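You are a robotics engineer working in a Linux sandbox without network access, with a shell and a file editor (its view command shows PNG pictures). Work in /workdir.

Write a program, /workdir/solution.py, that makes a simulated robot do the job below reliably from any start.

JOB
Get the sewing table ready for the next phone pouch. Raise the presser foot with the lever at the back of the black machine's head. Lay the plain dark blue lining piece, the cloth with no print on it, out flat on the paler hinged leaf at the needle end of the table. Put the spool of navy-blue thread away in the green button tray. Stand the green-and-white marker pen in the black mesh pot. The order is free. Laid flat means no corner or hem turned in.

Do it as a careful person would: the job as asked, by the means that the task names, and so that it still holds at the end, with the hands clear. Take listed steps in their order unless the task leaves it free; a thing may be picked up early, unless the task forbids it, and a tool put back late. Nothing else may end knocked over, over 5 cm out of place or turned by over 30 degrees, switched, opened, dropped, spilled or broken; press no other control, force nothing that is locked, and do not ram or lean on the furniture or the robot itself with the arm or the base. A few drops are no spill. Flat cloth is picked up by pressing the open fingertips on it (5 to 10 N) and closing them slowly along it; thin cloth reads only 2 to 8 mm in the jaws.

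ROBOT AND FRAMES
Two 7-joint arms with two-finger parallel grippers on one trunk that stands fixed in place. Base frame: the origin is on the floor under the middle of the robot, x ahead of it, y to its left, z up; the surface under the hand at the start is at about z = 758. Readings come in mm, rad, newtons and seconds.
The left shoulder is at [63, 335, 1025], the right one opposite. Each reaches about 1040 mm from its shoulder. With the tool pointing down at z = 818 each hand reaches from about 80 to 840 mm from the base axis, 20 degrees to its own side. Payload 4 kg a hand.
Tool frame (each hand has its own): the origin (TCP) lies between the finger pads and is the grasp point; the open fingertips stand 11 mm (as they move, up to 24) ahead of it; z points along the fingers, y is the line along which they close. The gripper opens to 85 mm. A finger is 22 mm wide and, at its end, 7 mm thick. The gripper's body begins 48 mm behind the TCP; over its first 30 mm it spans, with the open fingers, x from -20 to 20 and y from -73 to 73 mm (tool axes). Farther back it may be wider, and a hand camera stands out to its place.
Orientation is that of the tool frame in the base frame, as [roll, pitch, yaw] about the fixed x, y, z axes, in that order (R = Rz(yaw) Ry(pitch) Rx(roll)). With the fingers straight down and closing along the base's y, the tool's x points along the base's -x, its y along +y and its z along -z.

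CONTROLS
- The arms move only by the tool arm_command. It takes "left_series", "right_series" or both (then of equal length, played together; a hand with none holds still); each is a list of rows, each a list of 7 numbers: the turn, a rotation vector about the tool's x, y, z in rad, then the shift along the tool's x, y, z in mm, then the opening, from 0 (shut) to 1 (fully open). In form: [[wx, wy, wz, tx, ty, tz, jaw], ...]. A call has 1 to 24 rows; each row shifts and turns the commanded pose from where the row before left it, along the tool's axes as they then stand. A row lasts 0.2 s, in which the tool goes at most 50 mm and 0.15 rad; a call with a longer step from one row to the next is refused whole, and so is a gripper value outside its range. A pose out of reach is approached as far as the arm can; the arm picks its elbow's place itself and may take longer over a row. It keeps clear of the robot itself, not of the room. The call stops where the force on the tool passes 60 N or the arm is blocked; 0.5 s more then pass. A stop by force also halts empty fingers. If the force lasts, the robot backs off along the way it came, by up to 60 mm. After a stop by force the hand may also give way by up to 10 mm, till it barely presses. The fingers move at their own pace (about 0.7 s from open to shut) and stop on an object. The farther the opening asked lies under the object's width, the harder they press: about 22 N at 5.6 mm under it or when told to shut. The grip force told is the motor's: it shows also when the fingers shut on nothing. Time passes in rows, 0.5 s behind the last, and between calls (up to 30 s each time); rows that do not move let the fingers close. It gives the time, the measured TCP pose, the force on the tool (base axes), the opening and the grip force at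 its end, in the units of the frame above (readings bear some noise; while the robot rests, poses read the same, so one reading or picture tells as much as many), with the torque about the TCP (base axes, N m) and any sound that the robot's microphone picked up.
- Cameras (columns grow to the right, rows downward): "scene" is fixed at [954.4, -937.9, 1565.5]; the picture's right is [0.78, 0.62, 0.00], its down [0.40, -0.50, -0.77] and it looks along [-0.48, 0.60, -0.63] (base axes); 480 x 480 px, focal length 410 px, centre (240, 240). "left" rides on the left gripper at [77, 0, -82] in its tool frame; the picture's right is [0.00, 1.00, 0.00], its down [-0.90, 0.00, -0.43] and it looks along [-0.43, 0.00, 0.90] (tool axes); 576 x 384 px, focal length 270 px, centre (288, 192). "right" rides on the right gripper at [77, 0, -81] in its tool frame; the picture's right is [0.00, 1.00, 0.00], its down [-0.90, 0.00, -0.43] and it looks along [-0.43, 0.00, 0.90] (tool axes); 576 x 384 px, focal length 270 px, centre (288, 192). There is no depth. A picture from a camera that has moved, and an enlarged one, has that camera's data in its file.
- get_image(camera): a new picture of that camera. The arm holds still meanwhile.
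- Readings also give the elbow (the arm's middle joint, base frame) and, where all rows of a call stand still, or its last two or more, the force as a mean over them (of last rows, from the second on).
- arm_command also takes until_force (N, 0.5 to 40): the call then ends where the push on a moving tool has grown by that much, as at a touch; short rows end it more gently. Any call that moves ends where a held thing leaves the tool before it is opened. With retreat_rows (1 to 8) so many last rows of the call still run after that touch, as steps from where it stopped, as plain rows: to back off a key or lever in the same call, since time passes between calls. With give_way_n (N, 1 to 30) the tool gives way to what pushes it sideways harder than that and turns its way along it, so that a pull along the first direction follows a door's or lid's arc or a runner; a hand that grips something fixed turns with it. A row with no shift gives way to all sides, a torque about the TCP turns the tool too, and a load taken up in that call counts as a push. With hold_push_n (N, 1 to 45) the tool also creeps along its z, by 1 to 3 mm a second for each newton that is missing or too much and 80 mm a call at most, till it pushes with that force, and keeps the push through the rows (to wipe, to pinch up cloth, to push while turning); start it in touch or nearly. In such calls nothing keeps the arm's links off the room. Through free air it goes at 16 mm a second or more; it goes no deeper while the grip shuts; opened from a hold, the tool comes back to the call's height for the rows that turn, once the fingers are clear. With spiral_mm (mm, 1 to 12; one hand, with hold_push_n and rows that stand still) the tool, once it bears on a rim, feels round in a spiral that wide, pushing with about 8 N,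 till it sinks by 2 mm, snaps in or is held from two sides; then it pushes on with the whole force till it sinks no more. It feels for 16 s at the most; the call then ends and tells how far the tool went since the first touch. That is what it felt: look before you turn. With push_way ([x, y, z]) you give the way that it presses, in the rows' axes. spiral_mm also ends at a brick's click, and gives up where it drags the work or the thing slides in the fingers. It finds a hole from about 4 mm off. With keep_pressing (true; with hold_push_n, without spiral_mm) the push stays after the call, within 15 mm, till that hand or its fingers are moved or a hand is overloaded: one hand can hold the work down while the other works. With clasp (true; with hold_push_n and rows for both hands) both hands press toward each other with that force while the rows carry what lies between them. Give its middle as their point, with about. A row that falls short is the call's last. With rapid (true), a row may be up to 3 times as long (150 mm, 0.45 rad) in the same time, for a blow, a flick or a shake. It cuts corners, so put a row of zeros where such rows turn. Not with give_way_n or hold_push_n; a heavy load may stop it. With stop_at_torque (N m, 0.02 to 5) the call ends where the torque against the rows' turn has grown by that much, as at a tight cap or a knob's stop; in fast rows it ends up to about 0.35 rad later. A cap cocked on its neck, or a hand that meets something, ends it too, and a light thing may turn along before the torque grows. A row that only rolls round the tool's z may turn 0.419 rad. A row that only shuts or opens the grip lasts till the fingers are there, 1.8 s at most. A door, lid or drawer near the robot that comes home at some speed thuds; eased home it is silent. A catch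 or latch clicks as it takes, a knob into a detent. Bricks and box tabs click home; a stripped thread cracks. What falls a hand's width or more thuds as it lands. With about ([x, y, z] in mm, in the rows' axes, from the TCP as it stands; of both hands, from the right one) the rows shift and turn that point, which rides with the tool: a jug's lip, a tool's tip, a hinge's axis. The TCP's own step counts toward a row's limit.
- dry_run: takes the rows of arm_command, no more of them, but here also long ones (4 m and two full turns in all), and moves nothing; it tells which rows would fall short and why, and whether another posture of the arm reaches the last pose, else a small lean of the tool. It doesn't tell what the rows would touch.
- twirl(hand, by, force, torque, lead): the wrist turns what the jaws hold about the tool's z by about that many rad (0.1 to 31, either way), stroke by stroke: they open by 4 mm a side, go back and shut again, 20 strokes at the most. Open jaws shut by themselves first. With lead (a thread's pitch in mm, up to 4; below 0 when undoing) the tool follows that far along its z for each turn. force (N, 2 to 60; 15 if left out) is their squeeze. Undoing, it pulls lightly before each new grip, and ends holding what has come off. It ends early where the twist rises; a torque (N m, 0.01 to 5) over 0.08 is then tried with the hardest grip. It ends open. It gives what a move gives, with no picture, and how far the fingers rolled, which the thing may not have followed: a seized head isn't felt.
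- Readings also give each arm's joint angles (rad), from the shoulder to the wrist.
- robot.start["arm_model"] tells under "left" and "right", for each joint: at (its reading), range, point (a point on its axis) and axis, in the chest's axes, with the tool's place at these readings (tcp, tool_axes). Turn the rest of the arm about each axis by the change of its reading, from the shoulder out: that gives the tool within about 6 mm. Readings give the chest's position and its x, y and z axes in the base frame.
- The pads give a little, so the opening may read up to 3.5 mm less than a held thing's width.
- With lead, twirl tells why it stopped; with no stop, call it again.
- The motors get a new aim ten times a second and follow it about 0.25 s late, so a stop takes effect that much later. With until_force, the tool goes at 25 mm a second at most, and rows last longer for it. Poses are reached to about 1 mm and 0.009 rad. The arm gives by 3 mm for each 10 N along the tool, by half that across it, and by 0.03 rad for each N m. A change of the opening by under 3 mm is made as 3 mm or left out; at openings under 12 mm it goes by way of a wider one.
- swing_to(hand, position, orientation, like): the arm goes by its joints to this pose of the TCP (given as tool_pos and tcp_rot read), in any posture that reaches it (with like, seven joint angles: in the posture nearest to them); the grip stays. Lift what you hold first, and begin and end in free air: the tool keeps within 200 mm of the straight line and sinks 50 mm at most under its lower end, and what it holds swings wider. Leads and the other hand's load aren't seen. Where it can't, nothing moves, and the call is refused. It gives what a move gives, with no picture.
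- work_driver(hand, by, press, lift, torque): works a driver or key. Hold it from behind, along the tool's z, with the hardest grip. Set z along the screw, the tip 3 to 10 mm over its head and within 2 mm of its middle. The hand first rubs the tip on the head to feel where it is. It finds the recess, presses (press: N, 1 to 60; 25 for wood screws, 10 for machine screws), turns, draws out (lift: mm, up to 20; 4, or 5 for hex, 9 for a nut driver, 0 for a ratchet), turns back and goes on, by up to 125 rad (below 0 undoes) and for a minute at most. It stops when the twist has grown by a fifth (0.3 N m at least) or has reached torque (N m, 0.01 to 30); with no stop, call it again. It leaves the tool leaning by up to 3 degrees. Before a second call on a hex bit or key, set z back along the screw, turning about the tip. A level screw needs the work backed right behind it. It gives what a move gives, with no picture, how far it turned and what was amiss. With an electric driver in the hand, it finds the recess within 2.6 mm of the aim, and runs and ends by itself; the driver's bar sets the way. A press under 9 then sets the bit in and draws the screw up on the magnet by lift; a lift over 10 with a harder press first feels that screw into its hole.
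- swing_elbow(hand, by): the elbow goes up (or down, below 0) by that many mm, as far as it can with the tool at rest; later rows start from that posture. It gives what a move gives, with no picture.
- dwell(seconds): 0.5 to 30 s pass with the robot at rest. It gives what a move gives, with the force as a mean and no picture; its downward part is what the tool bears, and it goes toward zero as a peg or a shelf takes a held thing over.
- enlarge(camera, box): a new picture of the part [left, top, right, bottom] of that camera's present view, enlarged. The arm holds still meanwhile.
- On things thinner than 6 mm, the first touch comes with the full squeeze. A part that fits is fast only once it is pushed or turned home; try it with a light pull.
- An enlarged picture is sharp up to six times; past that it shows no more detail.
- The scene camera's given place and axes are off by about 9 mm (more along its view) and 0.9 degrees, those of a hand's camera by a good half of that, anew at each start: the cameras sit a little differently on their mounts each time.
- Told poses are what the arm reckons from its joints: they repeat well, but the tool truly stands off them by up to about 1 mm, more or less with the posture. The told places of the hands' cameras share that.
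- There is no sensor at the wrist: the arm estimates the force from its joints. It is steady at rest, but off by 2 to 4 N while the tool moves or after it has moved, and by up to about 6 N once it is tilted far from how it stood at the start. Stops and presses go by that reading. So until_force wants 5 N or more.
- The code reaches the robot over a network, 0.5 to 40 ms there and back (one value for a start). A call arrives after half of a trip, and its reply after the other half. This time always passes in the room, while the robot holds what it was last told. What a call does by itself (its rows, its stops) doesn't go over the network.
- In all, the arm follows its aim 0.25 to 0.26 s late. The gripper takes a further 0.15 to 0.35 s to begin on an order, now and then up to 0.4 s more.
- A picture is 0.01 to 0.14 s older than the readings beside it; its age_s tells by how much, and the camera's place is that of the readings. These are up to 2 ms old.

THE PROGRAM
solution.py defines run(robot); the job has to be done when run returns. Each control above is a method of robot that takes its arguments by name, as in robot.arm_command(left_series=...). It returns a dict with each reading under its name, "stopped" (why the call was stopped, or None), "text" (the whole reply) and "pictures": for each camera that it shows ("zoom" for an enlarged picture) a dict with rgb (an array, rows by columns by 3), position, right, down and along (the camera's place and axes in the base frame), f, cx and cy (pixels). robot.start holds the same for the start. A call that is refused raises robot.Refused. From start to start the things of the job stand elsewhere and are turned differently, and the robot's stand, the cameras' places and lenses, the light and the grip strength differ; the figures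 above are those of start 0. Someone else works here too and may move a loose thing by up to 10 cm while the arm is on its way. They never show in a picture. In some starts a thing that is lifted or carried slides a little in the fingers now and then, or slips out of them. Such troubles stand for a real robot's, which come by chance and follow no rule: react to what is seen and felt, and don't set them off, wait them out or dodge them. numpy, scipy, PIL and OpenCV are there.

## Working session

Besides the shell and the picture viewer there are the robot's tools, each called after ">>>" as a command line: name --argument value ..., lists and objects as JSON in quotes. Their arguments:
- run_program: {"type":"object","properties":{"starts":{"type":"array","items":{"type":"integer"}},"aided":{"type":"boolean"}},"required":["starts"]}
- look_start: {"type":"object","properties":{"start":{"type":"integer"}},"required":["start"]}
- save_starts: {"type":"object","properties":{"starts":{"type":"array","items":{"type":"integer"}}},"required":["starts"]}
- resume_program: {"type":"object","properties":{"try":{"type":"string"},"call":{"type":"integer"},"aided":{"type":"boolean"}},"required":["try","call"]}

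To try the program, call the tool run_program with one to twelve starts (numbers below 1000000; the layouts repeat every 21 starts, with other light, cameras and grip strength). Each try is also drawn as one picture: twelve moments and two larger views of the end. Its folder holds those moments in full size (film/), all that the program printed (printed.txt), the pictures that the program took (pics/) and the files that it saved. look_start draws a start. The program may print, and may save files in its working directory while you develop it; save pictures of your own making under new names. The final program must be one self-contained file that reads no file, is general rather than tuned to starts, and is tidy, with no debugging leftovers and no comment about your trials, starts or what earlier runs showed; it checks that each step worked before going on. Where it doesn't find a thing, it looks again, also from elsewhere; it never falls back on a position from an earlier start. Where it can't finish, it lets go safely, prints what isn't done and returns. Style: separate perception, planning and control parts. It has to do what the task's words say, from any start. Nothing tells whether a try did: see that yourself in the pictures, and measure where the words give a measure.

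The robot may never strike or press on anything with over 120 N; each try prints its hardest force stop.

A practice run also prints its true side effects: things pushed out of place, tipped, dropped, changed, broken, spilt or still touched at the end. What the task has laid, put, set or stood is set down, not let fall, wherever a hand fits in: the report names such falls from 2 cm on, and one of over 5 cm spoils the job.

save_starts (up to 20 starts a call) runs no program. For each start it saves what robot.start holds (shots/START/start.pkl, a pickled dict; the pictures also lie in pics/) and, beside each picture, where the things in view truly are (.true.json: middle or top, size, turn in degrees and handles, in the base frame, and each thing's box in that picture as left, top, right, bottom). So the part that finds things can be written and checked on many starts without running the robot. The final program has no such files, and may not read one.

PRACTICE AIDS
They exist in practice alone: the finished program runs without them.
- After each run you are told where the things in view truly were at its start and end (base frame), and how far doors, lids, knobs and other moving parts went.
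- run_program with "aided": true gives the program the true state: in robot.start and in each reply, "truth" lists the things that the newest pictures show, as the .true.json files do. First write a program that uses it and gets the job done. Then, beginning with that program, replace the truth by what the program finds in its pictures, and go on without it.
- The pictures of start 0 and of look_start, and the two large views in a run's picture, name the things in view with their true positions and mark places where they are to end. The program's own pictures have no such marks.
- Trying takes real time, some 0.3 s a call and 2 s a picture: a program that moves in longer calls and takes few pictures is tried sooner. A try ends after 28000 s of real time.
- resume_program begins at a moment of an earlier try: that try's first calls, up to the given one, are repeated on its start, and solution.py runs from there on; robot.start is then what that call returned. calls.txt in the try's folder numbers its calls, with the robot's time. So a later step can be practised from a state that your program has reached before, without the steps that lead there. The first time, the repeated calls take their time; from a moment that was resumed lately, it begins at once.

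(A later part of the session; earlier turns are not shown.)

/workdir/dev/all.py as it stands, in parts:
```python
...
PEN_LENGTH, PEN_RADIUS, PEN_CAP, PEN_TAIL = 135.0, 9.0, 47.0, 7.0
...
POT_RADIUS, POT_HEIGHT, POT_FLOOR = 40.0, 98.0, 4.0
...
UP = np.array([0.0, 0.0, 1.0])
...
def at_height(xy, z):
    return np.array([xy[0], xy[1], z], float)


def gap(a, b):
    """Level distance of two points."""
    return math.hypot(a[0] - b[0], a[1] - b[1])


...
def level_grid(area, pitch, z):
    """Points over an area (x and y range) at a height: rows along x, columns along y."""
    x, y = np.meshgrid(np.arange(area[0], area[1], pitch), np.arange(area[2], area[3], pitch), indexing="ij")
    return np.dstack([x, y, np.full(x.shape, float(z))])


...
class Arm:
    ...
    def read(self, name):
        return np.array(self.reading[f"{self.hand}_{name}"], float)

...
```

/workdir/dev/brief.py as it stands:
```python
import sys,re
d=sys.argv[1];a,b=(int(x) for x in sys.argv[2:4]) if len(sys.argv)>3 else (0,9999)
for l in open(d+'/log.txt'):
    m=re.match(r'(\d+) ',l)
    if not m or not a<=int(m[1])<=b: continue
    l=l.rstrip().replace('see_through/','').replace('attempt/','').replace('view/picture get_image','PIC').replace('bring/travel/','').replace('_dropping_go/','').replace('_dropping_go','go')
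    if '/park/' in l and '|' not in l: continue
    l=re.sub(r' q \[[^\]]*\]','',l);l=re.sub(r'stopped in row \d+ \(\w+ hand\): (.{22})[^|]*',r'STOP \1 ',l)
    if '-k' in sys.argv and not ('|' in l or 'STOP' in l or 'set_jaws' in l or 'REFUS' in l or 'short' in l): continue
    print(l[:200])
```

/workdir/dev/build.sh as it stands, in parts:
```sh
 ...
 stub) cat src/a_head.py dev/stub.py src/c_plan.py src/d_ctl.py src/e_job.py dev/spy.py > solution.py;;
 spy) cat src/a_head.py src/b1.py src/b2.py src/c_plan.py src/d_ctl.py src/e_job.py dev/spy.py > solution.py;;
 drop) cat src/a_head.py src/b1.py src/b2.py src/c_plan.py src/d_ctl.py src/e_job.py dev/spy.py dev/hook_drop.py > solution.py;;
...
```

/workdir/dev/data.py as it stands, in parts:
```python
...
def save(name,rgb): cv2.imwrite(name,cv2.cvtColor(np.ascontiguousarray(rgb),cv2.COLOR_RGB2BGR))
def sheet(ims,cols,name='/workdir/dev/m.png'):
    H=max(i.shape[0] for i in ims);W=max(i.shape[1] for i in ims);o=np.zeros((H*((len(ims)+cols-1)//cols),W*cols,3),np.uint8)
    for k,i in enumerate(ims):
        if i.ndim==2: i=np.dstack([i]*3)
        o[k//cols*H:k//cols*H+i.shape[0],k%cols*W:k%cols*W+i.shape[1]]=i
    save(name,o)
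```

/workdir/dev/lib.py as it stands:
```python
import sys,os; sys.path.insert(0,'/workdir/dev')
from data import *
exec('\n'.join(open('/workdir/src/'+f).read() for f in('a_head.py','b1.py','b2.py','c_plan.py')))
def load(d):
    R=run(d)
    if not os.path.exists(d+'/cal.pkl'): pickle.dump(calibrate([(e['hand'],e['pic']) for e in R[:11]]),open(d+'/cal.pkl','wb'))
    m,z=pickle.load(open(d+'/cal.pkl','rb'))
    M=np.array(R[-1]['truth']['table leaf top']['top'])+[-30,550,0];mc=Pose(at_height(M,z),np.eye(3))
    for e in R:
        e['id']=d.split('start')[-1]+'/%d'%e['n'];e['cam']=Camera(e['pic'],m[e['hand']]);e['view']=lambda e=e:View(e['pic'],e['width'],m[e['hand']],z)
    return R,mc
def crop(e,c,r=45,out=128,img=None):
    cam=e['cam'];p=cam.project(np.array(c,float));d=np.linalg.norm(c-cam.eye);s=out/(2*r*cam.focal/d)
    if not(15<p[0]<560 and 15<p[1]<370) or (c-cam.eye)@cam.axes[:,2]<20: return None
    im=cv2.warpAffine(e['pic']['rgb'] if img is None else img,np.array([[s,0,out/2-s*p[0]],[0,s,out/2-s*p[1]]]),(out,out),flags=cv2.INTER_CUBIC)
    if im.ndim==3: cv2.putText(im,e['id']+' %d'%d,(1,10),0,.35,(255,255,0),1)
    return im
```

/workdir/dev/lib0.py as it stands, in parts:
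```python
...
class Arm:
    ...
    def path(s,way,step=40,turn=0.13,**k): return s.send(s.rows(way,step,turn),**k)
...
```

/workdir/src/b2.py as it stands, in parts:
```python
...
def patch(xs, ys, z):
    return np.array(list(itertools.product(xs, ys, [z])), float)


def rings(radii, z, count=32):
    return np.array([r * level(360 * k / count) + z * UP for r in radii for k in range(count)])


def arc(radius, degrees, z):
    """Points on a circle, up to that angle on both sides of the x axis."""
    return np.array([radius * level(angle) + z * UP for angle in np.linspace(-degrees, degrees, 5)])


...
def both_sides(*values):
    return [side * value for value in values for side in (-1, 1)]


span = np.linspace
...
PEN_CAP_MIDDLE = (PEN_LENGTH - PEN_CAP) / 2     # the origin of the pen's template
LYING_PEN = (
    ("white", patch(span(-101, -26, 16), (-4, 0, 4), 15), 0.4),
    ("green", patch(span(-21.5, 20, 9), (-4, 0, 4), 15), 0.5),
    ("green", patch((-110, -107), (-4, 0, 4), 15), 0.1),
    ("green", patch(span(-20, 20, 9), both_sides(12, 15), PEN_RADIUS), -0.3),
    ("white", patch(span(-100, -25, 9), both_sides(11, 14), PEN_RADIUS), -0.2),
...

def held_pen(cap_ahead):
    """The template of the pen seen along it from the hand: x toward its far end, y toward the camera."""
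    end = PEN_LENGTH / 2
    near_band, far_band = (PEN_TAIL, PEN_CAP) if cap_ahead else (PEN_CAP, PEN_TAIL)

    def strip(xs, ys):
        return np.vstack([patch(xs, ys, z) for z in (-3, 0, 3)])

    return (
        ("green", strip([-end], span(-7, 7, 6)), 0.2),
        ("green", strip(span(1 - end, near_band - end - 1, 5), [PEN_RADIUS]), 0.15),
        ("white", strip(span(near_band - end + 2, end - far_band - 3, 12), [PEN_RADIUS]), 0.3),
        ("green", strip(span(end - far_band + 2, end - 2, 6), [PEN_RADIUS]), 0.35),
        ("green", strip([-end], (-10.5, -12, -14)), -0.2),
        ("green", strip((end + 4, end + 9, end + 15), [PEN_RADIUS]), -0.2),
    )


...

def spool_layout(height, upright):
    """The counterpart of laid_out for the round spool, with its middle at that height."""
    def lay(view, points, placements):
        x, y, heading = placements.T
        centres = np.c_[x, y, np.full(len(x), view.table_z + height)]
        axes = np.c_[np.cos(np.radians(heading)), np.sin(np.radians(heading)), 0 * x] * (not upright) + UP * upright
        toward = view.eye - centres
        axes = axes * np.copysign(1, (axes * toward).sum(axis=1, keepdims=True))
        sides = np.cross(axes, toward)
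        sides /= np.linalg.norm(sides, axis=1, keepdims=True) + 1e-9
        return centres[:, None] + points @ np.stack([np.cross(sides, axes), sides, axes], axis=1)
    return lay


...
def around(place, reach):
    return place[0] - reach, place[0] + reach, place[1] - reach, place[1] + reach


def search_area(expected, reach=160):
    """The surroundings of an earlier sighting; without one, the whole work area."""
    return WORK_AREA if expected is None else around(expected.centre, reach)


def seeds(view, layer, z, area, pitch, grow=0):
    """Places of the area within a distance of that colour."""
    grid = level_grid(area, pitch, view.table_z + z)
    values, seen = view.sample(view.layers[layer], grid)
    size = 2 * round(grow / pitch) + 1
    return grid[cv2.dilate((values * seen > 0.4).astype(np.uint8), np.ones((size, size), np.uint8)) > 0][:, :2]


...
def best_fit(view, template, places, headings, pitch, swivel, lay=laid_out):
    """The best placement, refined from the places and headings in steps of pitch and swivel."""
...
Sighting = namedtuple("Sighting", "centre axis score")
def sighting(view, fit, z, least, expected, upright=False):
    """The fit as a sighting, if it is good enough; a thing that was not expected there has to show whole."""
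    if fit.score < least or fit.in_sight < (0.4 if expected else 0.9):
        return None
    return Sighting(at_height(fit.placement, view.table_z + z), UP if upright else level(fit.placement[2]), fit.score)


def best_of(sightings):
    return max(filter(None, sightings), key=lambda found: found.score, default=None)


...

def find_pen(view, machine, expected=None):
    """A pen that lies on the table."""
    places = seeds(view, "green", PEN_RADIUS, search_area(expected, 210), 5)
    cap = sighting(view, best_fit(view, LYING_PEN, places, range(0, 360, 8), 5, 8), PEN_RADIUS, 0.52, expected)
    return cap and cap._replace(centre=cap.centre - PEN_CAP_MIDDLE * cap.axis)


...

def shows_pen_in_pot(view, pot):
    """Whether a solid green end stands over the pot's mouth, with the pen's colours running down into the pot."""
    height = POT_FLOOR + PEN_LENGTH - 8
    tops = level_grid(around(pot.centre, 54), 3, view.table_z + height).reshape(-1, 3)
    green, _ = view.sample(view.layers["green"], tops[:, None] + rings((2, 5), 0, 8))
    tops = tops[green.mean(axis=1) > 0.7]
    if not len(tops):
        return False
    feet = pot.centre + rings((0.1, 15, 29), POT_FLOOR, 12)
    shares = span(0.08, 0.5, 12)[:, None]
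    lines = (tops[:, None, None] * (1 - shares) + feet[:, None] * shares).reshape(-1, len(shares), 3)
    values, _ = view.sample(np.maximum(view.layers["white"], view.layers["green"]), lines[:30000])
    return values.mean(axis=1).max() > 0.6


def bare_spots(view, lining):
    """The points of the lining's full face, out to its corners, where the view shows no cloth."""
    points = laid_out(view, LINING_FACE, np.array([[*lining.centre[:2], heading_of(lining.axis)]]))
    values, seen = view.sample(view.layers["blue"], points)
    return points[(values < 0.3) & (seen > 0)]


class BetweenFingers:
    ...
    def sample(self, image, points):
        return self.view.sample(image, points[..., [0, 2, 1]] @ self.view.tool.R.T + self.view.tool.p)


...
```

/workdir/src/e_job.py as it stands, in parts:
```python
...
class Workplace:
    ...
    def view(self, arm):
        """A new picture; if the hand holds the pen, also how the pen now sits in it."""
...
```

>>> run_program --starts '[29,34,35,36]' --aided true

```text
start 29: the program ran to its end; ended at 244 s after 113 calls; force stops 0; side effects: none; picture: runs/017_start29/film.png
truly, at the start (base frame, mm): presser foot lever middle [449.0, -197.0, 839.0], turned to -0.0 degrees (shut 0.0, open 80.0); quilted lining piece middle [838.0, -578.0, 759.0], its own corners [[934.0, -659.0, 758.0], [942.0, -511.0, 758.0], [744.0, -500.0, 759.0], [737.0, -648.0, 759.0]], 100% lying open; table leaf top top [530.0, -600.0, 758.0], turned 90.0 degrees; navy thread spool middle [500.0, 18.0, 968.0], turned 90.0 degrees; button tray middle [792.0, 71.0, 771.0], turned 69.0 degrees; marker pen middle [480.0, -370.0, 767.0], turned 90.0 degrees; pen pot middle [811.0, -224.0, 807.0], turned -157.0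 degrees; bobbin winder lever middle [469.0, 62.0, 954.0], turned to 0.0 degrees (shut 0.0, open 50.0); winder spindle middle [512.0, 58.0, 950.0], turned to 0.0 degrees (shut 0.0, open 360.0); foot pressure screw middle [483.0, -196.0, 956.0], turned to 0.0 degrees (shut -180.0, open 180.0); hand wheel middle [500.0, 119.0, 903.0], turned to -0.0 degrees (shut 0.0, open 360.0); thread take-up lever middle [500.0, -213.0, 920.0], slid to -0.0 (shut -35.0, open 12.0); hand crank middle [500.0, 198.0, 956.0], turned to -0.0 degrees (shut 0.0, open 360.0); needle bar middle [496.0, -199.0, 865.0], slid to 7.7 (shut -3.0, open 29.0); thread tension dial middle [481.0, -222.0, 861.0], turned to 0.0 degrees (shut -120.0, open 120.0); presser foot middle [484.0, -200.0, 816.0], slid to -0.0 (shut 0.0, open 10.0)
truly, at the end (base frame, mm): presser foot lever middle [430.0, -197.0, 882.0], turned to 80.0 degrees (shut 0.0, open 80.0); quilted lining piece middle [532.0, -600.0, 759.0], its own corners [[624.0, -686.0, 758.0], [639.0, -538.0, 758.0], [442.0, -517.0, 759.0], [427.0, -665.0, 759.0]], 100% lying open; table leaf top top [530.0, -600.0, 758.0], turned 90.0 degrees; navy thread spool middle [793.0, 70.0, 787.0], turned 98.0 degrees; button tray middle [792.0, 71.0, 771.0], turned 69.0 degrees; marker pen middle [811.0, -223.0, 830.0], turned 3.0 degrees; pen pot middle [811.0, -224.0, 807.0], turned -157.0 degrees; hand crank middle [500.0, 198.0, 956.0], turned to -0.0 degrees (shut 0.0, open 360.0); pink thread spool middle [395.0, 430.0, 779.0], turned 90.0 degrees; white thread spool middle [422.0, 494.0, 779.0], turned 90.0 degrees; black thread spool middle [379.0, 524.0, 779.0], turned 90.0 degrees; yellow thread spool middle [406.0, 592.0, 779.0], turned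 90.0 degrees; pencil middle [545.0, 500.0, 762.0], turned 93.0 degrees; white marking chalk middle [472.0, 599.0, 761.0], turned 115.0 degrees; hand wheel middle [500.0, 119.0, 903.0], turned to -0.0 degrees (shut 0.0, open 360.0); table leaf middle [529.0, -551.0, 749.0], turned to -0.0 degrees (shut 0.0, open 119.0)
truly, parts that move: presser foot lever turns from 0 (shut) to 80 (open) degrees: -0 at the start, -0 to 80 on the way, 80 at the end; bobbin winder lever turns from 0 (shut) to 50 (open) degrees: 0 at the start, 0 to 0 on the way, 0 at the end; winder spindle turns from 0 (shut) to 360 (open) degrees: 0 at the start, 0 to 0 on the way, 0 at the end; foot pressure screw turns from -180 (shut) to 180 (open) degrees: 0 at the start, 0 to 0 on the way, 0 at the end; hand wheel turns from 0 (shut) to 360 (open) degrees: -0 at the start, -0 to -0 on the way, -0 at the end; thread take-up lever slides from -35 (shut) to 12 (open) mm: -0 at the start, -0 to -0 on the way, -0 at the end; hand crank turns from 0 (shut) to 360 (open) degrees: -0 at the start, -0 to -0 on the way, -0 at the end; needle bar slides from -3 (shut) to 29 (open) mm: 7.7 at the start, 7.7 to 7.7 on the way, 7.7 at the end
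The table is ready.

start 34: the program ran to its end; ended at 1288 s after 714 calls; force stops 0; side effects: none; picture: runs/017_start34/film.png
truly, at the start (base frame, mm): presser foot lever middle [449.0, -97.0, 839.0], turned to -0.0 degrees (shut 0.0, open 80.0); quilted lining piece middle [838.0, -478.0, 759.0], its own corners [[934.0, -559.0, 758.0], [942.0, -411.0, 758.0], [744.0, -400.0, 759.0], [737.0, -548.0, 759.0]], 100% lying open; table leaf top top [530.0, -500.0, 758.0], turned 90.0 degrees; navy thread spool middle [500.0, 118.0, 968.0], turned 90.0 degrees; button tray middle [877.0, 64.0, 771.0], turned -83.0 degrees; marker pen middle [480.0, -270.0, 767.0], turned 90.0 degrees; pen pot middle [823.0, -265.0, 807.0], turned -130.0 degrees; foot pressure screw middle [483.0, -96.0, 956.0], turned to 0.0 degrees (shut -180.0, open 180.0); bobbin winder lever middle [468.0, 162.0, 954.0], turned to 0.0 degrees (shut 0.0, open 50.0); winder spindle middle [512.0, 158.0, 950.0], turned to 0.0 degrees (shut 0.0, open 360.0); thread tension dial middle [481.0, -122.0, 861.0], turned to 0.0 degrees (shut -120.0, open 120.0); hand wheel middle [500.0, 219.0, 903.0], turned to -0.0 degrees (shut 0.0, open 360.0); hand crank middle [500.0, 298.0, 956.0], turned to -0.0 degrees (shut 0.0, open 360.0); presser foot middle [484.0, -100.0, 816.0], slid to -0.0 (shut 0.0, open 10.0); slide plate middle [500.0, -144.0, 759.0], slid to 0.0 (shut 0.0, open 52.0)
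truly, at the end (base frame, mm): presser foot lever middle [430.0, -97.0, 882.0], turned to 80.0 degrees (shut 0.0, open 80.0); quilted lining piece middle [529.0, -504.0, 759.0], its own corners [[622.0, -588.0, 758.0], [636.0, -440.0, 758.0], [439.0, -422.0, 759.0], [425.0, -570.0, 759.0]], 100% lying open; table leaf top top [530.0, -500.0, 758.0], turned 90.0 degrees; navy thread spool middle [878.0, 63.0, 787.0], turned 97.0 degrees; button tray middle [877.0, 64.0, 771.0], turned -83.0 degrees; marker pen middle [698.0, -204.0, 826.0], turned 20.0 degrees; pen pot middle [823.0, -265.0, 807.0], turned -130.0 degrees; hand crank middle [500.0, 298.0, 956.0], turned to -0.0 degrees (shut 0.0, open 360.0); hand wheel middle [500.0, 219.0, 903.0], turned to -0.0 degrees (shut 0.0, open 360.0); bobbin winder lever middle [468.0, 162.0, 954.0], turned to 0.0 degrees (shut 0.0, open 50.0); pink thread spool middle [395.0, 530.0, 779.0], turned 90.0 degrees; white thread spool middle [422.0, 594.0, 779.0], turned 90.0 degrees; black thread spool middle [379.0, 624.0, 779.0], turned 90.0 degrees; yellow thread spool middle [406.0, 692.0, 779.0], turned 90.0 degrees; pencil middle [545.0, 600.0, 762.0], turned 93.0 degrees
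truly, parts that move: presser foot lever turns from 0 (shut) to 80 (open) degrees: -0 at the start, -0 to 80 on the way, 80 at the end; foot pressure screw turns from -180 (shut) to 180 (open) degrees: 0 at the start, 0 to 0 on the way, 0 at the end; bobbin winder lever turns from 0 (shut) to 50 (open) degrees: 0 at the start, 0 to 0 on the way, 0 at the end; winder spindle turns from 0 (shut) to 360 (open) degrees: 0 at the start, 0 to 0 on the way, 0 at the end; thread tension dial turns from -120 (shut) to 120 (open) degrees: 0 at the start, 0 to 0 on the way, 0 at the end; hand wheel turns from 0 (shut) to 360 (open) degrees: -0 at the start, -0 to -0 on the way, -0 at the end; hand crank turns from 0 (shut) to 360 (open) degrees: -0 at the start, -0 to -0 on the way, -0 at the end; presser foot slides from 0 (shut) to 10 (open) mm: -0 at the start, -0 to 8.3 on the way, 8.3 at the end
Setback: the pen slipped out of the fingers.
Setback: the pen could not be pinned down.
Setback: the pen could not be pinned down.
Setback: the pen could not be pinned down.
Setback: the pen could not be pinned down.
Setback: the pen could not be pinned down.
Setback: the pen could not be pinned down.
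Setback: the pen could not be pinned down.
Setback: the pen could not be pinned down.
Setback: the pen could not be pinned down.
Setback: the pen could not be pinned down.
Setback: the pen could not be pinned down.
Not done: stand the pen in the pot.

start 35: the program ran to its end; ended at 294 s after 132 calls; force stops 0; side effects: none; picture: runs/017_start35/film.png
truly, at the start (base frame, mm): presser foot lever middle [349.0, -147.0, 839.0], turned to -0.0 degrees (shut 0.0, open 80.0); quilted lining piece middle [738.0, -528.0, 759.0], its own corners [[834.0, -609.0, 758.0], [842.0, -461.0, 758.0], [644.0, -450.0, 759.0], [637.0, -598.0, 759.0]], 100% lying open; table leaf top top [430.0, -550.0, 758.0], turned 90.0 degrees; navy thread spool middle [400.0, 68.0, 968.0], turned 90.0 degrees; button tray middle [766.0, -135.0, 771.0], turned 88.0 degrees; marker pen middle [380.0, -320.0, 767.0], turned 90.0 degrees; pen pot middle [550.0, -34.0, 807.0], turned -63.0 degrees; foot pressure screw middle [383.0, -146.0, 956.0], turned to 0.0 degrees (shut -180.0, open 180.0); winder spindle middle [412.0, 108.0, 950.0], turned to 0.0 degrees (shut 0.0, open 360.0); bobbin winder lever middle [369.0, 112.0, 954.0], turned to 0.0 degrees (shut 0.0, open 50.0); thread take-up lever middle [400.0, -163.0, 920.0], slid to -0.0 (shut -35.0, open 12.0); hand wheel middle [400.0, 169.0, 903.0], turned to -0.0 degrees (shut 0.0, open 360.0); needle bar middle [396.0, -149.0, 865.0], slid to 7.7 (shut -3.0, open 29.0); hand crank middle [400.0, 248.0, 956.0], turned to -0.0 degrees (shut 0.0, open 360.0); thread tension dial middle [381.0, -172.0, 861.0], turned to 0.0 degrees (shut -120.0, open 120.0); stitch length lever middle [452.0, 106.0, 829.0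], turned to 22.0 degrees (shut 30.0, open -28.0)
truly, at the end (base frame, mm): presser foot lever middle [330.0, -147.0, 882.0], turned to 80.0 degrees (shut 0.0, open 80.0); quilted lining piece middle [427.0, -550.0, 759.0], its own corners [[526.0, -627.0, 758.0], [528.0, -478.0, 758.0], [330.0, -475.0, 759.0], [328.0, -624.0, 759.0]], 100% lying open; table leaf top top [430.0, -550.0, 758.0], turned 90.0 degrees; navy thread spool middle [767.0, -136.0, 787.0], turned 55.0 degrees; button tray middle [766.0, -135.0, 771.0], turned 88.0 degrees; marker pen middle [548.0, -35.0, 830.0], turned 40.0 degrees; pen pot middle [550.0, -34.0, 807.0], turned -63.0 degrees; hand crank middle [400.0, 248.0, 956.0], turned to -0.0 degrees (shut 0.0, open 360.0); hand wheel middle [400.0, 169.0, 903.0], turned to -0.0 degrees (shut 0.0, open 360.0); white thread spool middle [322.0, 544.0, 779.0], turned 90.0 degrees; empty bobbin middle [370.0, 485.0, 764.0], turned 90.0 degrees; bobbin winder lever middle [369.0, 112.0, 954.0], turned to 0.0 degrees (shut 0.0, open 50.0); pink bobbin middle [388.0, 533.0, 764.0], turned 90.0 degrees; black thread spool middle [279.0, 574.0, 779.0], turned 90.0 degrees; pencil middle [445.0, 550.0, 762.0], turned 93.0 degrees; white bobbin middle [352.0, 602.0, 764.0], turned 90.0 degrees
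truly, parts that move: presser foot lever turns from 0 (shut) to 80 (open) degrees: -0 at the start, -0 to 80 on the way, 80 at the end; foot pressure screw turns from -180 (shut) to 180 (open) degrees: 0 at the start, 0 to 0 on the way, 0 at the end; winder spindle turns from 0 (shut) to 360 (open) degrees: 0 at the start, 0 to 0 on the way, 0 at the end; bobbin winder lever turns from 0 (shut) to 50 (open) degrees: 0 at the start, 0 to 0 on the way, 0 at the end; thread take-up lever slides from -35 (shut) to 12 (open) mm: -0 at the start, -0 to -0 on the way, -0 at the end; hand wheel turns from 0 (shut) to 360 (open) degrees: -0 at the start, -0 to -0 on the way, -0 at the end; needle bar slides from -3 (shut) to 29 (open) mm: 7.7 at the start, 7.7 to 7.7 on the way, 7.7 at the end; hand crank turns from 0 (shut) to 360 (open) degrees: -0 at the start, -0 to -0 on the way, -0 at the end
Setback: the grip on the pen missed.
The table is ready.

start 36: the program ran to its end; ended at 249 s after 111 calls; force stops 0; side effects: none; picture: runs/017_start36/film.png
truly, at the start (base frame, mm): presser foot lever middle [449.0, -197.0, 839.0], turned to -0.0 degrees (shut 0.0, open 80.0); quilted lining piece middle [838.0, -578.0, 759.0], its own corners [[934.0, -659.0, 758.0], [942.0, -511.0, 758.0], [744.0, -500.0, 759.0], [737.0, -648.0, 759.0]], 100% lying open; table leaf top top [530.0, -600.0, 758.0], turned 90.0 degrees; navy thread spool middle [500.0, 18.0, 968.0], turned 90.0 degrees; button tray middle [783.0, -95.0, 771.0], turned -16.0 degrees; marker pen middle [480.0, -370.0, 767.0], turned 90.0 degrees; pen pot middle [944.0, -279.0, 807.0], turned -22.0 degrees; bobbin winder lever middle [469.0, 62.0, 954.0], turned to 0.0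 degrees (shut 0.0, open 50.0); winder spindle middle [512.0, 58.0, 950.0], turned to 0.0 degrees (shut 0.0, open 360.0); foot pressure screw middle [483.0, -196.0, 956.0], turned to 0.0 degrees (shut -180.0, open 180.0); thread take-up lever middle [500.0, -213.0, 920.0], slid to -0.0 (shut -35.0, open 12.0); hand wheel middle [500.0, 119.0, 903.0], turned to -0.0 degrees (shut 0.0, open 360.0); hand crank middle [500.0, 198.0, 956.0], turned to -0.0 degrees (shut 0.0, open 360.0); needle bar middle [496.0, -199.0, 865.0], slid to 7.7 (shut -3.0, open 29.0); thread tension dial middle [481.0, -222.0, 861.0], turned to 0.0 degrees (shut -120.0, open 120.0); presser foot middle [484.0, -200.0, 816.0], slid to -0.0 (shut 0.0, open 10.0)
truly, at the end (base frame, mm): presser foot lever middle [430.0, -197.0, 882.0], turned to 80.0 degrees (shut 0.0, open 80.0); quilted lining piece middle [530.0, -601.0, 759.0], its own corners [[626.0, -682.0, 758.0], [634.0, -534.0, 758.0], [436.0, -523.0, 759.0], [428.0, -671.0, 759.0]], 100% lying open; table leaf top top [530.0, -600.0, 758.0], turned 90.0 degrees; navy thread spool middle [783.0, -96.0, 787.0], turned 70.0 degrees; button tray middle [783.0, -95.0, 771.0], turned -16.0 degrees; marker pen middle [884.0, -252.0, 826.0], turned 18.0 degrees; pen pot middle [944.0, -279.0, 807.0], turned -22.0 degrees; hand crank middle [500.0, 198.0, 956.0], turned to -0.0 degrees (shut 0.0, open 360.0); pink thread spool middle [395.0, 430.0, 779.0], turned 90.0 degrees; white thread spool middle [422.0, 494.0, 779.0], turned 90.0 degrees; black thread spool middle [379.0, 524.0, 779.0], turned 90.0 degrees; yellow thread spool middle [406.0, 592.0, 779.0], turned 90.0 degrees; pencil middle [545.0, 500.0, 762.0], turned 93.0 degrees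; white marking chalk middle [472.0, 599.0, 761.0], turned 115.0 degrees; hand wheel middle [500.0, 119.0, 903.0], turned to -0.0 degrees (shut 0.0, open 360.0); table leaf middle [529.0, -551.0, 749.0], turned to -0.0 degrees (shut 0.0, open 119.0)
truly, parts that move: presser foot lever turns from 0 (shut) to 80 (open) degrees: -0 at the start, -0 to 80 on the way, 80 at the end; bobbin winder lever turns from 0 (shut) to 50 (open) degrees: 0 at the start, 0 to 0 on the way, 0 at the end; winder spindle turns from 0 (shut) to 360 (open) degrees: 0 at the start, 0 to 0 on the way, 0 at the end; foot pressure screw turns from -180 (shut) to 180 (open) degrees: 0 at the start, 0 to 0 on the way, 0 at the end; thread take-up lever slides from -35 (shut) to 12 (open) mm: -0 at the start, -0 to -0 on the way, -0 at the end; hand wheel turns from 0 (shut) to 360 (open) degrees: -0 at the start, -0 to -0 on the way, -0 at the end; hand crank turns from 0 (shut) to 360 (open) degrees: -0 at the start, -0 to -0 on the way, -0 at the end; needle bar slides from -3 (shut) to 29 (open) mm: 7.7 at the start, 7.7 to 7.7 on the way, 7.7 at the end
Setback: the pen slipped out of the fingers.
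The table is ready.
```

```bash
cd /workdir && python3 dev/brief.py runs/017_start34 62 95 | cut -c1-180; echo; python3 dev/brief.py runs/017_start36 62 90 | cut -c1-180; echo; python3 dev/brief.py runs/017_start35 55 85 -k | cut -c1-180
```

```text
62 stand_pen/close_in/PIC
63 stand_pen/close_in/go r t154 [477, -317, 867] F [-1, 1, 2] w 45.2
64 stand_pen/pick/go r t155 [477, -315, 811] F [-1, -2, 2] w 45.2
65 stand_pen/pick/feel r t158 [477, -316, 782] F [0, -1, 1] w 45.2 STOP the force on the tool  
66 stand_pen/pick/go r t159 [476, -316, 786] F [-1, -1, 0] w 45.2
67 stand_pen/pick/set_jaws r t161 [476, -316, 786] F [-1, -2, 0] w 16.8
68 stand_pen/pick/go r t163 [477, -316, 845] F [-2, 0, 1] w 16.8   |pen ((480, -270, 826), 0, 88.0)
69 stand_pen/PIC
71 stand_pen/set_down/go r t168 [677, -207, 998] F [-1, -3, -1] w 10.4  heard: thud  |pen ((699, -205, 859), 90, 106.0)
72 stand_pen/set_down/PIC
74 stand_pen/set_down/go r t168 [679, -208, 998] F [0, -3, -1] w 0.0 STOP the held thing left th |pen ((697, -204, 826), 91, 31.0)
75 clear/let_go/set_jaws r t171 [679, -208, 998] F [0, -3, -1] w 40.0
79 stand_pen/close_in/known/find/views_of/station/swing r t183 [377, -269, 1090] F [0, -2, -1] w 40.0
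80 stand_pen/close_in/known/find/views_of/PIC
81 stand_pen/close_in/set_jaws r t184 [377, -269, 1090] F [0, -2, -1] w 44.8
82 stand_pen/close_in/bring/swing r t188 [699, -204, 1090] F [-1, -1, -1] w 44.8
84 stand_pen/close_in/go r t190 [696, -204, 866] F [0, 0, 0] w 44.8
85 stand_pen/close_in/PIC
87 stand_pen/close_in/known/find/views_of/station/rise/travel/go r t192 [697, -205, 1091] F [0, 0, -1] w 44.8
88 stand_pen/close_in/known/find/views_of/station/swing r t195 [431, -257, 1090] F [-1, -2, 1] w 44.8
89 stand_pen/close_in/known/find/views_of/PIC
90 stand_pen/close_in/bring/swing r t198 [684, -208, 1090] F [0, -2, -1] w 44.8
92 stand_pen/close_in/go r t200 [683, -208, 866] F [-1, 0, 0] w 44.8
93 stand_pen/close_in/PIC
95 stand_pen/close_in/known/find/views_of/station/rise/travel/go r t202 [682, -208, 1092] F [0, -1, -1] w 44.8

62 stand_pen/close_in/PIC
63 stand_pen/close_in/go r t144 [477, -419, 866] F [-2, 2, 0] w 45.6
64 stand_pen/pick/go r t146 [476, -419, 811] F [-3, -1, 0] w 45.6
65 stand_pen/pick/feel r t149 [477, -421, 782] F [-4, 0, 0] w 45.6 STOP the force on the tool  
66 stand_pen/pick/go r t150 [477, -420, 786] F [-3, 0, -1] w 45.6
67 stand_pen/pick/set_jaws r t152 [477, -420, 786] F [-3, 0, -1] w 16.8
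68 stand_pen/pick/go r t154 [477, -420, 846] F [-3, 0, -1] w 16.8   |pen ((479, -370, 827), 0, 89.0)
69 stand_pen/PIC
71 stand_pen/set_down/go r t158 [802, -217, 1001] F [-5, -1, 1] w 16.8   |pen ((821, -215, 950), 90, -89.0)
72 stand_pen/set_down/PIC
74 stand_pen/set_down/go r t160 [907, -272, 1000] F [-4, -1, 1] w 0.0 STOP the held thing left th |pen ((883, -251, 826), 91, -17.0)
75 clear/let_go/set_jaws r t162 [907, -271, 1000] F [-4, -1, 2] w 40.0
79 pen_stands/find/views_of/station/swing r t172 [620, -300, 1090] F [-4, -1, 0] w 40.0
80 pen_stands/find/views_of/PIC
81 pen_stands/views_of/station/swing r t178 [677, -476, 1089] F [-6, 0, -1] w 40.0
82 pen_stands/views_of/PIC
83 pen_stands/views_of/station/swing r t188 [656, -120, 1090] F [1, 1, 2] w 40.0
84 pen_stands/views_of/PIC
85 lay_lining/close_in/set_jaws r t190 [656, -120, 1090] F [1, 1, 2] w 70.0
86 lay_lining/close_in/bring/swing r t197 [767, -584, 1090] F [-2, 0, 0] w 70.0
88 lay_lining/close_in/go r t199 [767, -584, 859] F [-2, 1, 0] w 70.0
89 lay_lining/close_in/PIC
90 lay_lining/close_in/go r t200 [766, -584, 859] F [-1, 1, -1] w 70.0

59 stand_pen/close_in/set_jaws r t136 [453, -224, 1090] F [-1, -2, 2] w 45.2
66 stand_pen/pick/feel r t147 [378, -369, 789] F [1, 1, -1] w 45.2 STOP the force on the tool  
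68 stand_pen/pick/let_go/set_jaws r t150 [378, -369, 793] F [0, 0, -2] w 45.2
82 stand_pen/pick/feel r t179 [381, -388, 781] F [0, -1, 0] w 45.2 STOP the force on the tool  
84 stand_pen/pick/set_jaws r t182 [381, -388, 785] F [-2, 1, -2] w 16.8   |pen ((382, -320, 767), 0, 90.0)
85 stand_pen/pick/go r t185 [381, -388, 845] F [0, 1, -2] w 16.8   |pen ((382, -319, 827), 0, 90.0)
```

```bash
cd /workdir && cat > /tmp/t4.py <<'E'
import sys;sys.path.insert(0,'/workdir/dev')
from lib import *
ims=[]
for d,a,b in(('runs/017_start34',72,100),('runs/017_start36',70,90)):
    R,mc=load(d)
    for e in [e for e in R if a<e['n']<b][:4]:
        im=e['pic']['rgb'].copy();cv2.putText(im,e['id']+' '+e['tag'][20:70],(2,14),0,.45,(255,255,0),1);ims.append(cv2.resize(im,(432,288),interpolation=cv2.INTER_AREA))
while len(ims)%3: ims.append(ims[0]*0)
cv2.imwrite('dev/m.png',np.vstack([np.hstack(ims[i:i+3]) for i in range(0,len(ims),3)])[...,::-1])
E
OMP_NUM_THREADS=1 python3 /tmp/t4.py
```

```text
(no output)
```

View /workdir/dev/m.png

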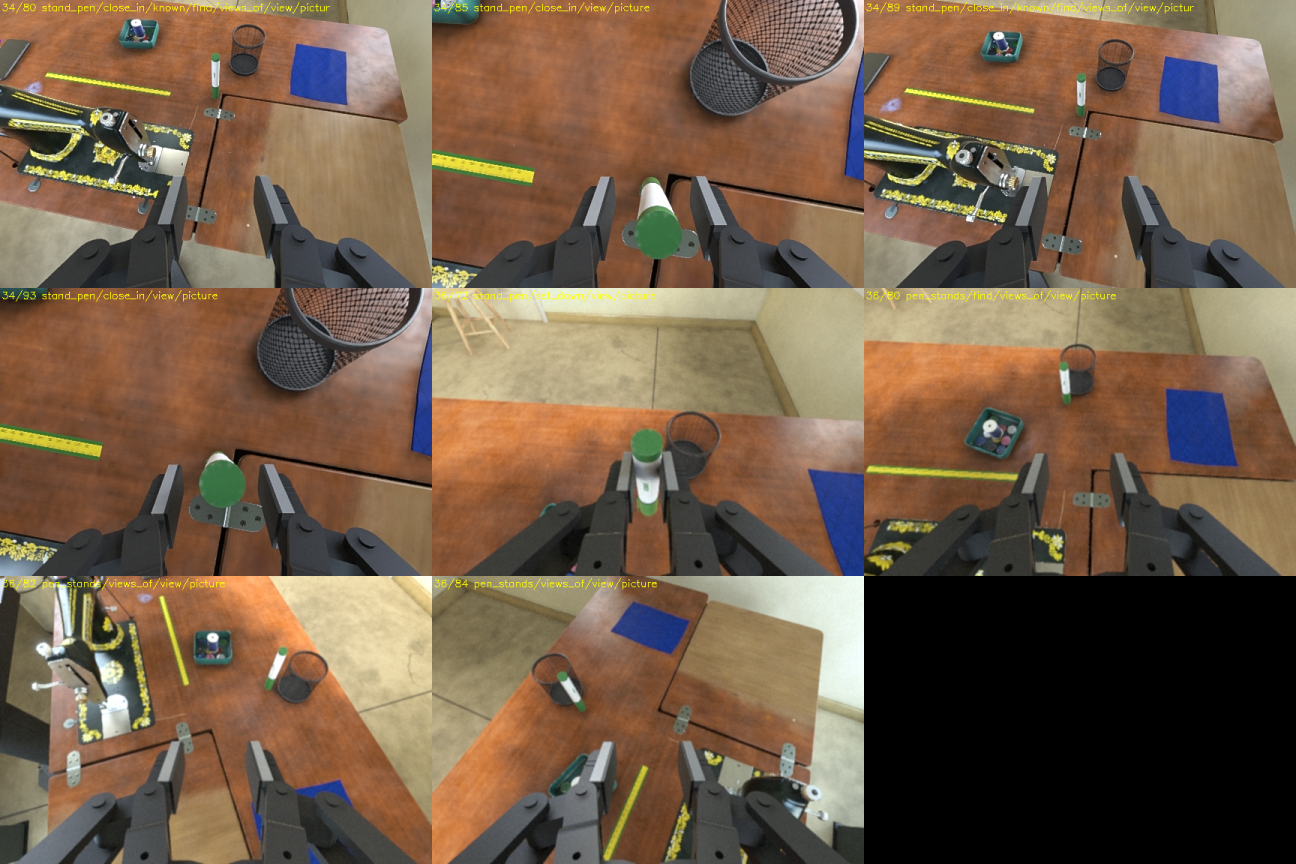

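```bash
cd /workdir && cp -r src src_v2 && python3 - <<'E'
def sub(f,a,b):
    s=open(f).read();assert s.count(a)==1,(f,a,s.count(a));open(f,'w').write(s.replace(a,b))
f='src/b2.py'
sub(f,'''def held_pen(cap_ahead):''','''def standing_pen(cap_up):
    """The template of the pen on one of its ends, in a frame like the spool's."""
    end = PEN_LENGTH / 2
    low, high = (PEN_TAIL - end, end - PEN_CAP) if cap_up else (PEN_CAP - end, end - PEN_TAIL)

    def front(heights):
        return np.vstack([arc(PEN_RADIUS, 30, z) for z in heights])

    cap = span(high + 2, end - 2, 9) if cap_up else span(3 - end, low - 2, 9)
    barrel = span(low + 3, high - 3, 16)
    return (
        ("white", front(barrel), 0.4),
        ("green", front(cap), 0.4),
        ("green", rings((2, 6), end, 8), 0.2),
        ("green", np.vstack([patch([0], both_sides(12, 15), z) for z in cap]), -0.3),
        ("white", np.vstack([patch([0], both_sides(11, 14), z) for z in barrel]), -0.2),
        ("green", np.vstack([front(barrel[[0, 1, -2, -1]]), arc(-PEN_RADIUS - 4, 60, end),
                             arc(PEN_RADIUS + 5, 60, -end)]), -0.2),
    )


def held_pen(cap_ahead):''')
s=open(f).read().replace('spool_layout','round_layout');open(f,'w').write(s)
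sub(f,'"""The counterpart of laid_out for the round spool, with its middle at that height."""','"""The counterpart of laid_out for a round thing, with its middle at that height."""')
sub(f,'''def find_pen(view, machine, expected=None):
    """A pen that lies on the table."""
    places = seeds(view, "green", PEN_RADIUS, search_area(expected, 210), 5)
    cap = sighting(view, best_fit(view, LYING_PEN, places, range(0, 360, 8), 5, 8), PEN_RADIUS, 0.52, expected)
    return cap and cap._replace(centre=cap.centre - PEN_CAP_MIDDLE * cap.axis)
''','''def find_lying_pen(view, expected):
    places = seeds(view, "green", PEN_RADIUS, search_area(expected, 210), 5)
    cap = sighting(view, best_fit(view, LYING_PEN, places, range(0, 360, 8), 5, 8), PEN_RADIUS, 0.52, expected)
    return cap and cap._replace(centre=cap.centre - PEN_CAP_MIDDLE * cap.axis)


def find_standing_pen(view, expected, cap_up):
    places = seeds(view, "green", PEN_LENGTH, search_area(expected, 210), 3)
    fit = best_fit(view, standing_pen(cap_up), places, [0], 3, 0, round_layout(PEN_LENGTH / 2, True))
    pen = sighting(view, fit, PEN_LENGTH / 2, 0.6, expected)
    return pen and pen._replace(axis=UP if cap_up else -UP)


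def find_pen(view, machine, expected=None):
    """A pen that lies on the table, or stands on one of its ends."""
    return best_of([find_lying_pen(view, expected), *(find_standing_pen(view, expected, up) for up in (False, True))])
''')
s=open(f).read()
a=s.index('def shows_pen_in_pot');b=s.index('def bare_spots')
s=s[:a]+'''def pen_in_pot_score(views, pot):
    """How well all the views agree on one pen that stands on the pot's floor and passes through its mouth."""
    def disc(radius, pitch, z):
        points = level_grid(around(pot.centre, radius), pitch, pot.centre[2] + z).reshape(-1, 3)
        return points[np.linalg.norm((points - pot.centre)[:, :2], axis=1) < radius]

    feet, mouth = disc(32, 8, POT_FLOOR), disc(33, 3, POT_HEIGHT)
    feet, ways = np.repeat(feet, len(mouth), axis=0), (mouth - feet[:, None]).reshape(-1, 3)
    ways /= np.linalg.norm(ways, axis=1, keepdims=True)
    ends = (feet + (PEN_LENGTH - 2) * ways)[:, None] + rings((2, 5), 0, 6)
    bodies = feet[:, None] + span(0.5, 0.92, 12)[:, None] * PEN_LENGTH * ways[:, None]
    scores = [view.sample(layer, points)[0].mean(axis=1) for view in views for layer, points in
              ((view.layers["green"], ends), (np.maximum(view.layers["white"], view.layers["green"]), bodies))]
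    return np.min(scores, axis=0).max()


'''+s[b:]
open(f,'w').write(s)
E
cat > dev/evp.py <<'E'
import sys;sys.path.insert(0,'/workdir/dev')
from lib import *
import glob,collections
def one(d):
    R,mc=load(d);out=[];chk=[]
    for e in R[:60]:
        t=e['truth'].get('marker pen')
        if not t: continue
        c=np.array(t['centre'],float);pot=np.array(e['truth']['pen pot']['centre'],float) if 'pen pot' in e['truth'] else None
        held='set_down' in e['tag'] and 'pen' in e['tag'] or e['tag'].endswith('stand_pen/view/picture')
        if held or 'spool' in e['tag'] or 'lining' in e['tag']: continue
        state='lying' if c[2]<775 else 'inpot' if gap(c,pot)<35 else 'standing'
        v=e['view']();ex=None if e['n']<30 else Sighting(c,UP,0)
        if 'pen_stands' in e['tag']: chk.append((e['id'],state,v,Sighting(at_height(pot,v.table_z),UP,1)))
        if state=='inpot' and 'pen_stands' not in e['tag']: continue
        r=[find_lying_pen(v,ex),find_standing_pen(v,ex,False),find_standing_pen(v,ex,True)]
        out.append((e['id'],state,[(round(float(x.score),2),round(gap(x.centre,c))) if x else None for x in r]))
    pairs=[(a[0],b[0],a[1],round(float(pen_in_pot_score([a[2],b[2]],a[3])),2)) for i,a in enumerate(chk[:3]) for b in chk[i+1:3] if a[1]==b[1]]
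    return out,pairs
if __name__=='__main__':
    from multiprocessing import Pool
    res=Pool(2).map(one,sys.argv[1:]);n=collections.Counter()
    for out,pairs in res:
        for i,st,r in out:
            n[st,'lying' if r[0] else '-','stand' if r[1] or r[2] else '-']+=1
            if st=='standing' and n[st,'p']<22 or (st=='lying' and (r[1] or r[2])): print(i,st,r);n[st,'p']+=1
    print(n);print([p for _,pairs in res for p in pairs])
E
OMP_NUM_THREADS=1 timeout 570 python3 dev/evp.py runs/017_start36 runs/017_start3[45] runs/017_start29 runs/015* runs/016* runs/012*
```

```text
36/9 lying [(0.95, 0), None, (0.78, 25)]
36/80 standing [(0.69, 34), (0.89, 2), None]
36/82 standing [(0.73, 45), (0.88, 3), None]
36/84 standing [(0.71, 34), (0.92, 1), None]
36/104 standing [(0.69, 35), (0.89, 2), None]
36/106 standing [(0.72, 45), (0.88, 3), None]
36/108 standing [(0.71, 34), (0.93, 1), None]
34/9 lying [(0.88, 2), None, (0.89, 8)]
34/80 standing [(0.76, 46), (0.9, 5), None]
34/85 standing [None, (0.78, 2), (0.74, 7)]
34/89 standing [(0.71, 32), (0.9, 4), None]
34/93 standing [None, None, (0.89, 6)]
34/97 standing [(0.75, 34), (0.9, 3), None]
34/101 standing [None, (0.61, 3), (0.87, 7)]
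34/105 standing [(0.73, 34), (0.9, 4), None]
34/109 standing [None, (0.61, 3), (0.88, 7)]
34/113 standing [(0.75, 33), (0.9, 4), None]
34/117 standing [None, (0.61, 2), (0.87, 6)]
34/121 standing [(0.74, 34), (0.89, 4), None]
34/125 standing [None, (0.61, 3), (0.89, 6)]
34/130 standing [(0.57, 25), (0.88, 4), None]
34/132 standing [(0.78, 46), (0.93, 3), None]
34/134 standing [None, (0.9, 2), None]
34/136 standing [(0.74, 34), (0.9, 3), None]
35/0 lying [(0.91, 1), (0.78, 26), (0.76, 96)]
35/0 lying [(0.95, 2), None, (0.72, 14)]
29/9 lying [(0.96, 2), None, (0.82, 24)]
28/9 lying [(0.96, 1), None, (0.82, 25)]
32/0 lying [(0.82, 3), (0.61, 32), None]
32/9 lying [(1.0, 2), None, (0.66, 9)]
25/9 lying [(0.85, 1), None, (0.83, 7)]
29/9 lying [(0.96, 1), None, (0.81, 24)]
30/9 lying [(0.92, 2), None, (0.9, 8)]
33/9 lying [(0.89, 1), None, (0.71, 27)]
13/9 lying [(0.92, 1), None, (0.91, 7)]
17/9 lying [(0.97, 1), None, (0.85, 23)]
18/9 lying [(0.97, 1), None, (0.66, 17)]
19/9 lying [(0.95, 0), None, (0.93, 6)]
21/9 lying [(0.96, 0), None, (0.67, 16)]
22/9 lying [(0.92, 2), None, (0.61, 18)]
8/9 lying [(0.98, 1), None, (0.87, 25)]
Counter({('lying', 'lying', '-'): 155, ('inpot', 'lying', 'stand'): 70, ('lying', '-', '-'): 61, ('standing', 'lying', 'stand'): 28, ('standing', 'p'): 22, ('standing', '-', 'stand'): 20, ('lying', 'lying', 'stand'): 19, ('lying', 'p'): 19, ('inpot', '-', '-'): 2})
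[('36/80', '36/82', 'standing', 0.0), ('36/80', '36/84', 'standing', 0.03), ('36/82', '36/84', 'standing', 0.0), ('34/130', '34/132', 'standing', 0.0), ('34/130', '34/134', 'standing', 0.0), ('34/132', '34/134', 'standing', 0.0), ('35/101', '35/103', 'inpot', 0.36), ('35/101', '35/105', 'inpot', 0.36), ('35/103', '35/105', 'inpot', 0.99), ('29/84', '29/86', 'inpot', 1.0), ('29/84', '29/108', 'inpot', 1.0), ('29/86', '29/108', 'inpot', 1.0), ('28/157', '28/159', 'inpot', 0.96), ('28/157', '28/180', 'inpot', 0.98), ('28/159', '28/180', 'inpot', 0.96), ('32/84', '32/86', 'inpot', 1.0), ('32/84', '32/107', 'inpot', 1.0), ('32/86', '32/107', 'inpot', 1.0), ('25/79', '25/81', 'inpot', 0.97), ('25/79', '25/100', 'inpot', 0.97), ('25/81', '25/100', 'inpot', 0.98), ('29/162', '29/164', 'inpot', 1.0), ('29/162', '29/185', 'inpot', 1.0), ('29/164', '29/185', 'inpot', 1.0), ('30/131', '30/133', 'inpot', 0.99), ('30/131', '30/135', 'inpot', 0.51), ('30/133', '30/135', 'inpot', 0.5), ('33/110', '33/112', 'inpot', 1.0), ('33/110', '33/131', 'inpot', 1.0), ('33/112', '33/131', 'inpot', 1.0), ('13/80', '13/83', 'inpot', 1.0), ('13/80', '13/108', 'inpot', 1.0), ('13/83', '13/108', 'inpot', 1.0), ('17/79', '17/82', 'inpot', 1.0), ('17/79', '17/101', 'inpot', 1.0), ('17/82', '17/101', 'inpot', 1.0), ('18/82', '18/85', 'inpot', 0.99), ('18/82', '18/110', 'inpot', 0.99), ('18/85', '18/110', 'inpot', 1.0), ('19/80', '19/83', 'inpot', 1.0), ('19/80', '19/108', 'inpot', 1.0), ('19/83', '19/108', 'inpot', 1.0), ('21/81', '21/84', 'inpot', 1.0), ('21/81', '21/109', 'inpot', 0.99), ('21/84', '21/109', 'inpot', 1.0), ('22/80', '22/83', 'inpot', 1.0), ('22/80', '22/102', 'inpot', 1.0), ('22/83', '22/102', 'inpot', 1.0), ('23/81', '23/84', 'inpot', 1.0), ('23/81', '23/109', 'inpot', 1.0), ('23/84', '23/109',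 'inpot', 1.0), ('8/76', '8/79', 'lying', 0.0), ('8/76', '8/82', 'lying', 0.0), ('8/79', '8/82', 'lying', 0.0)]
```

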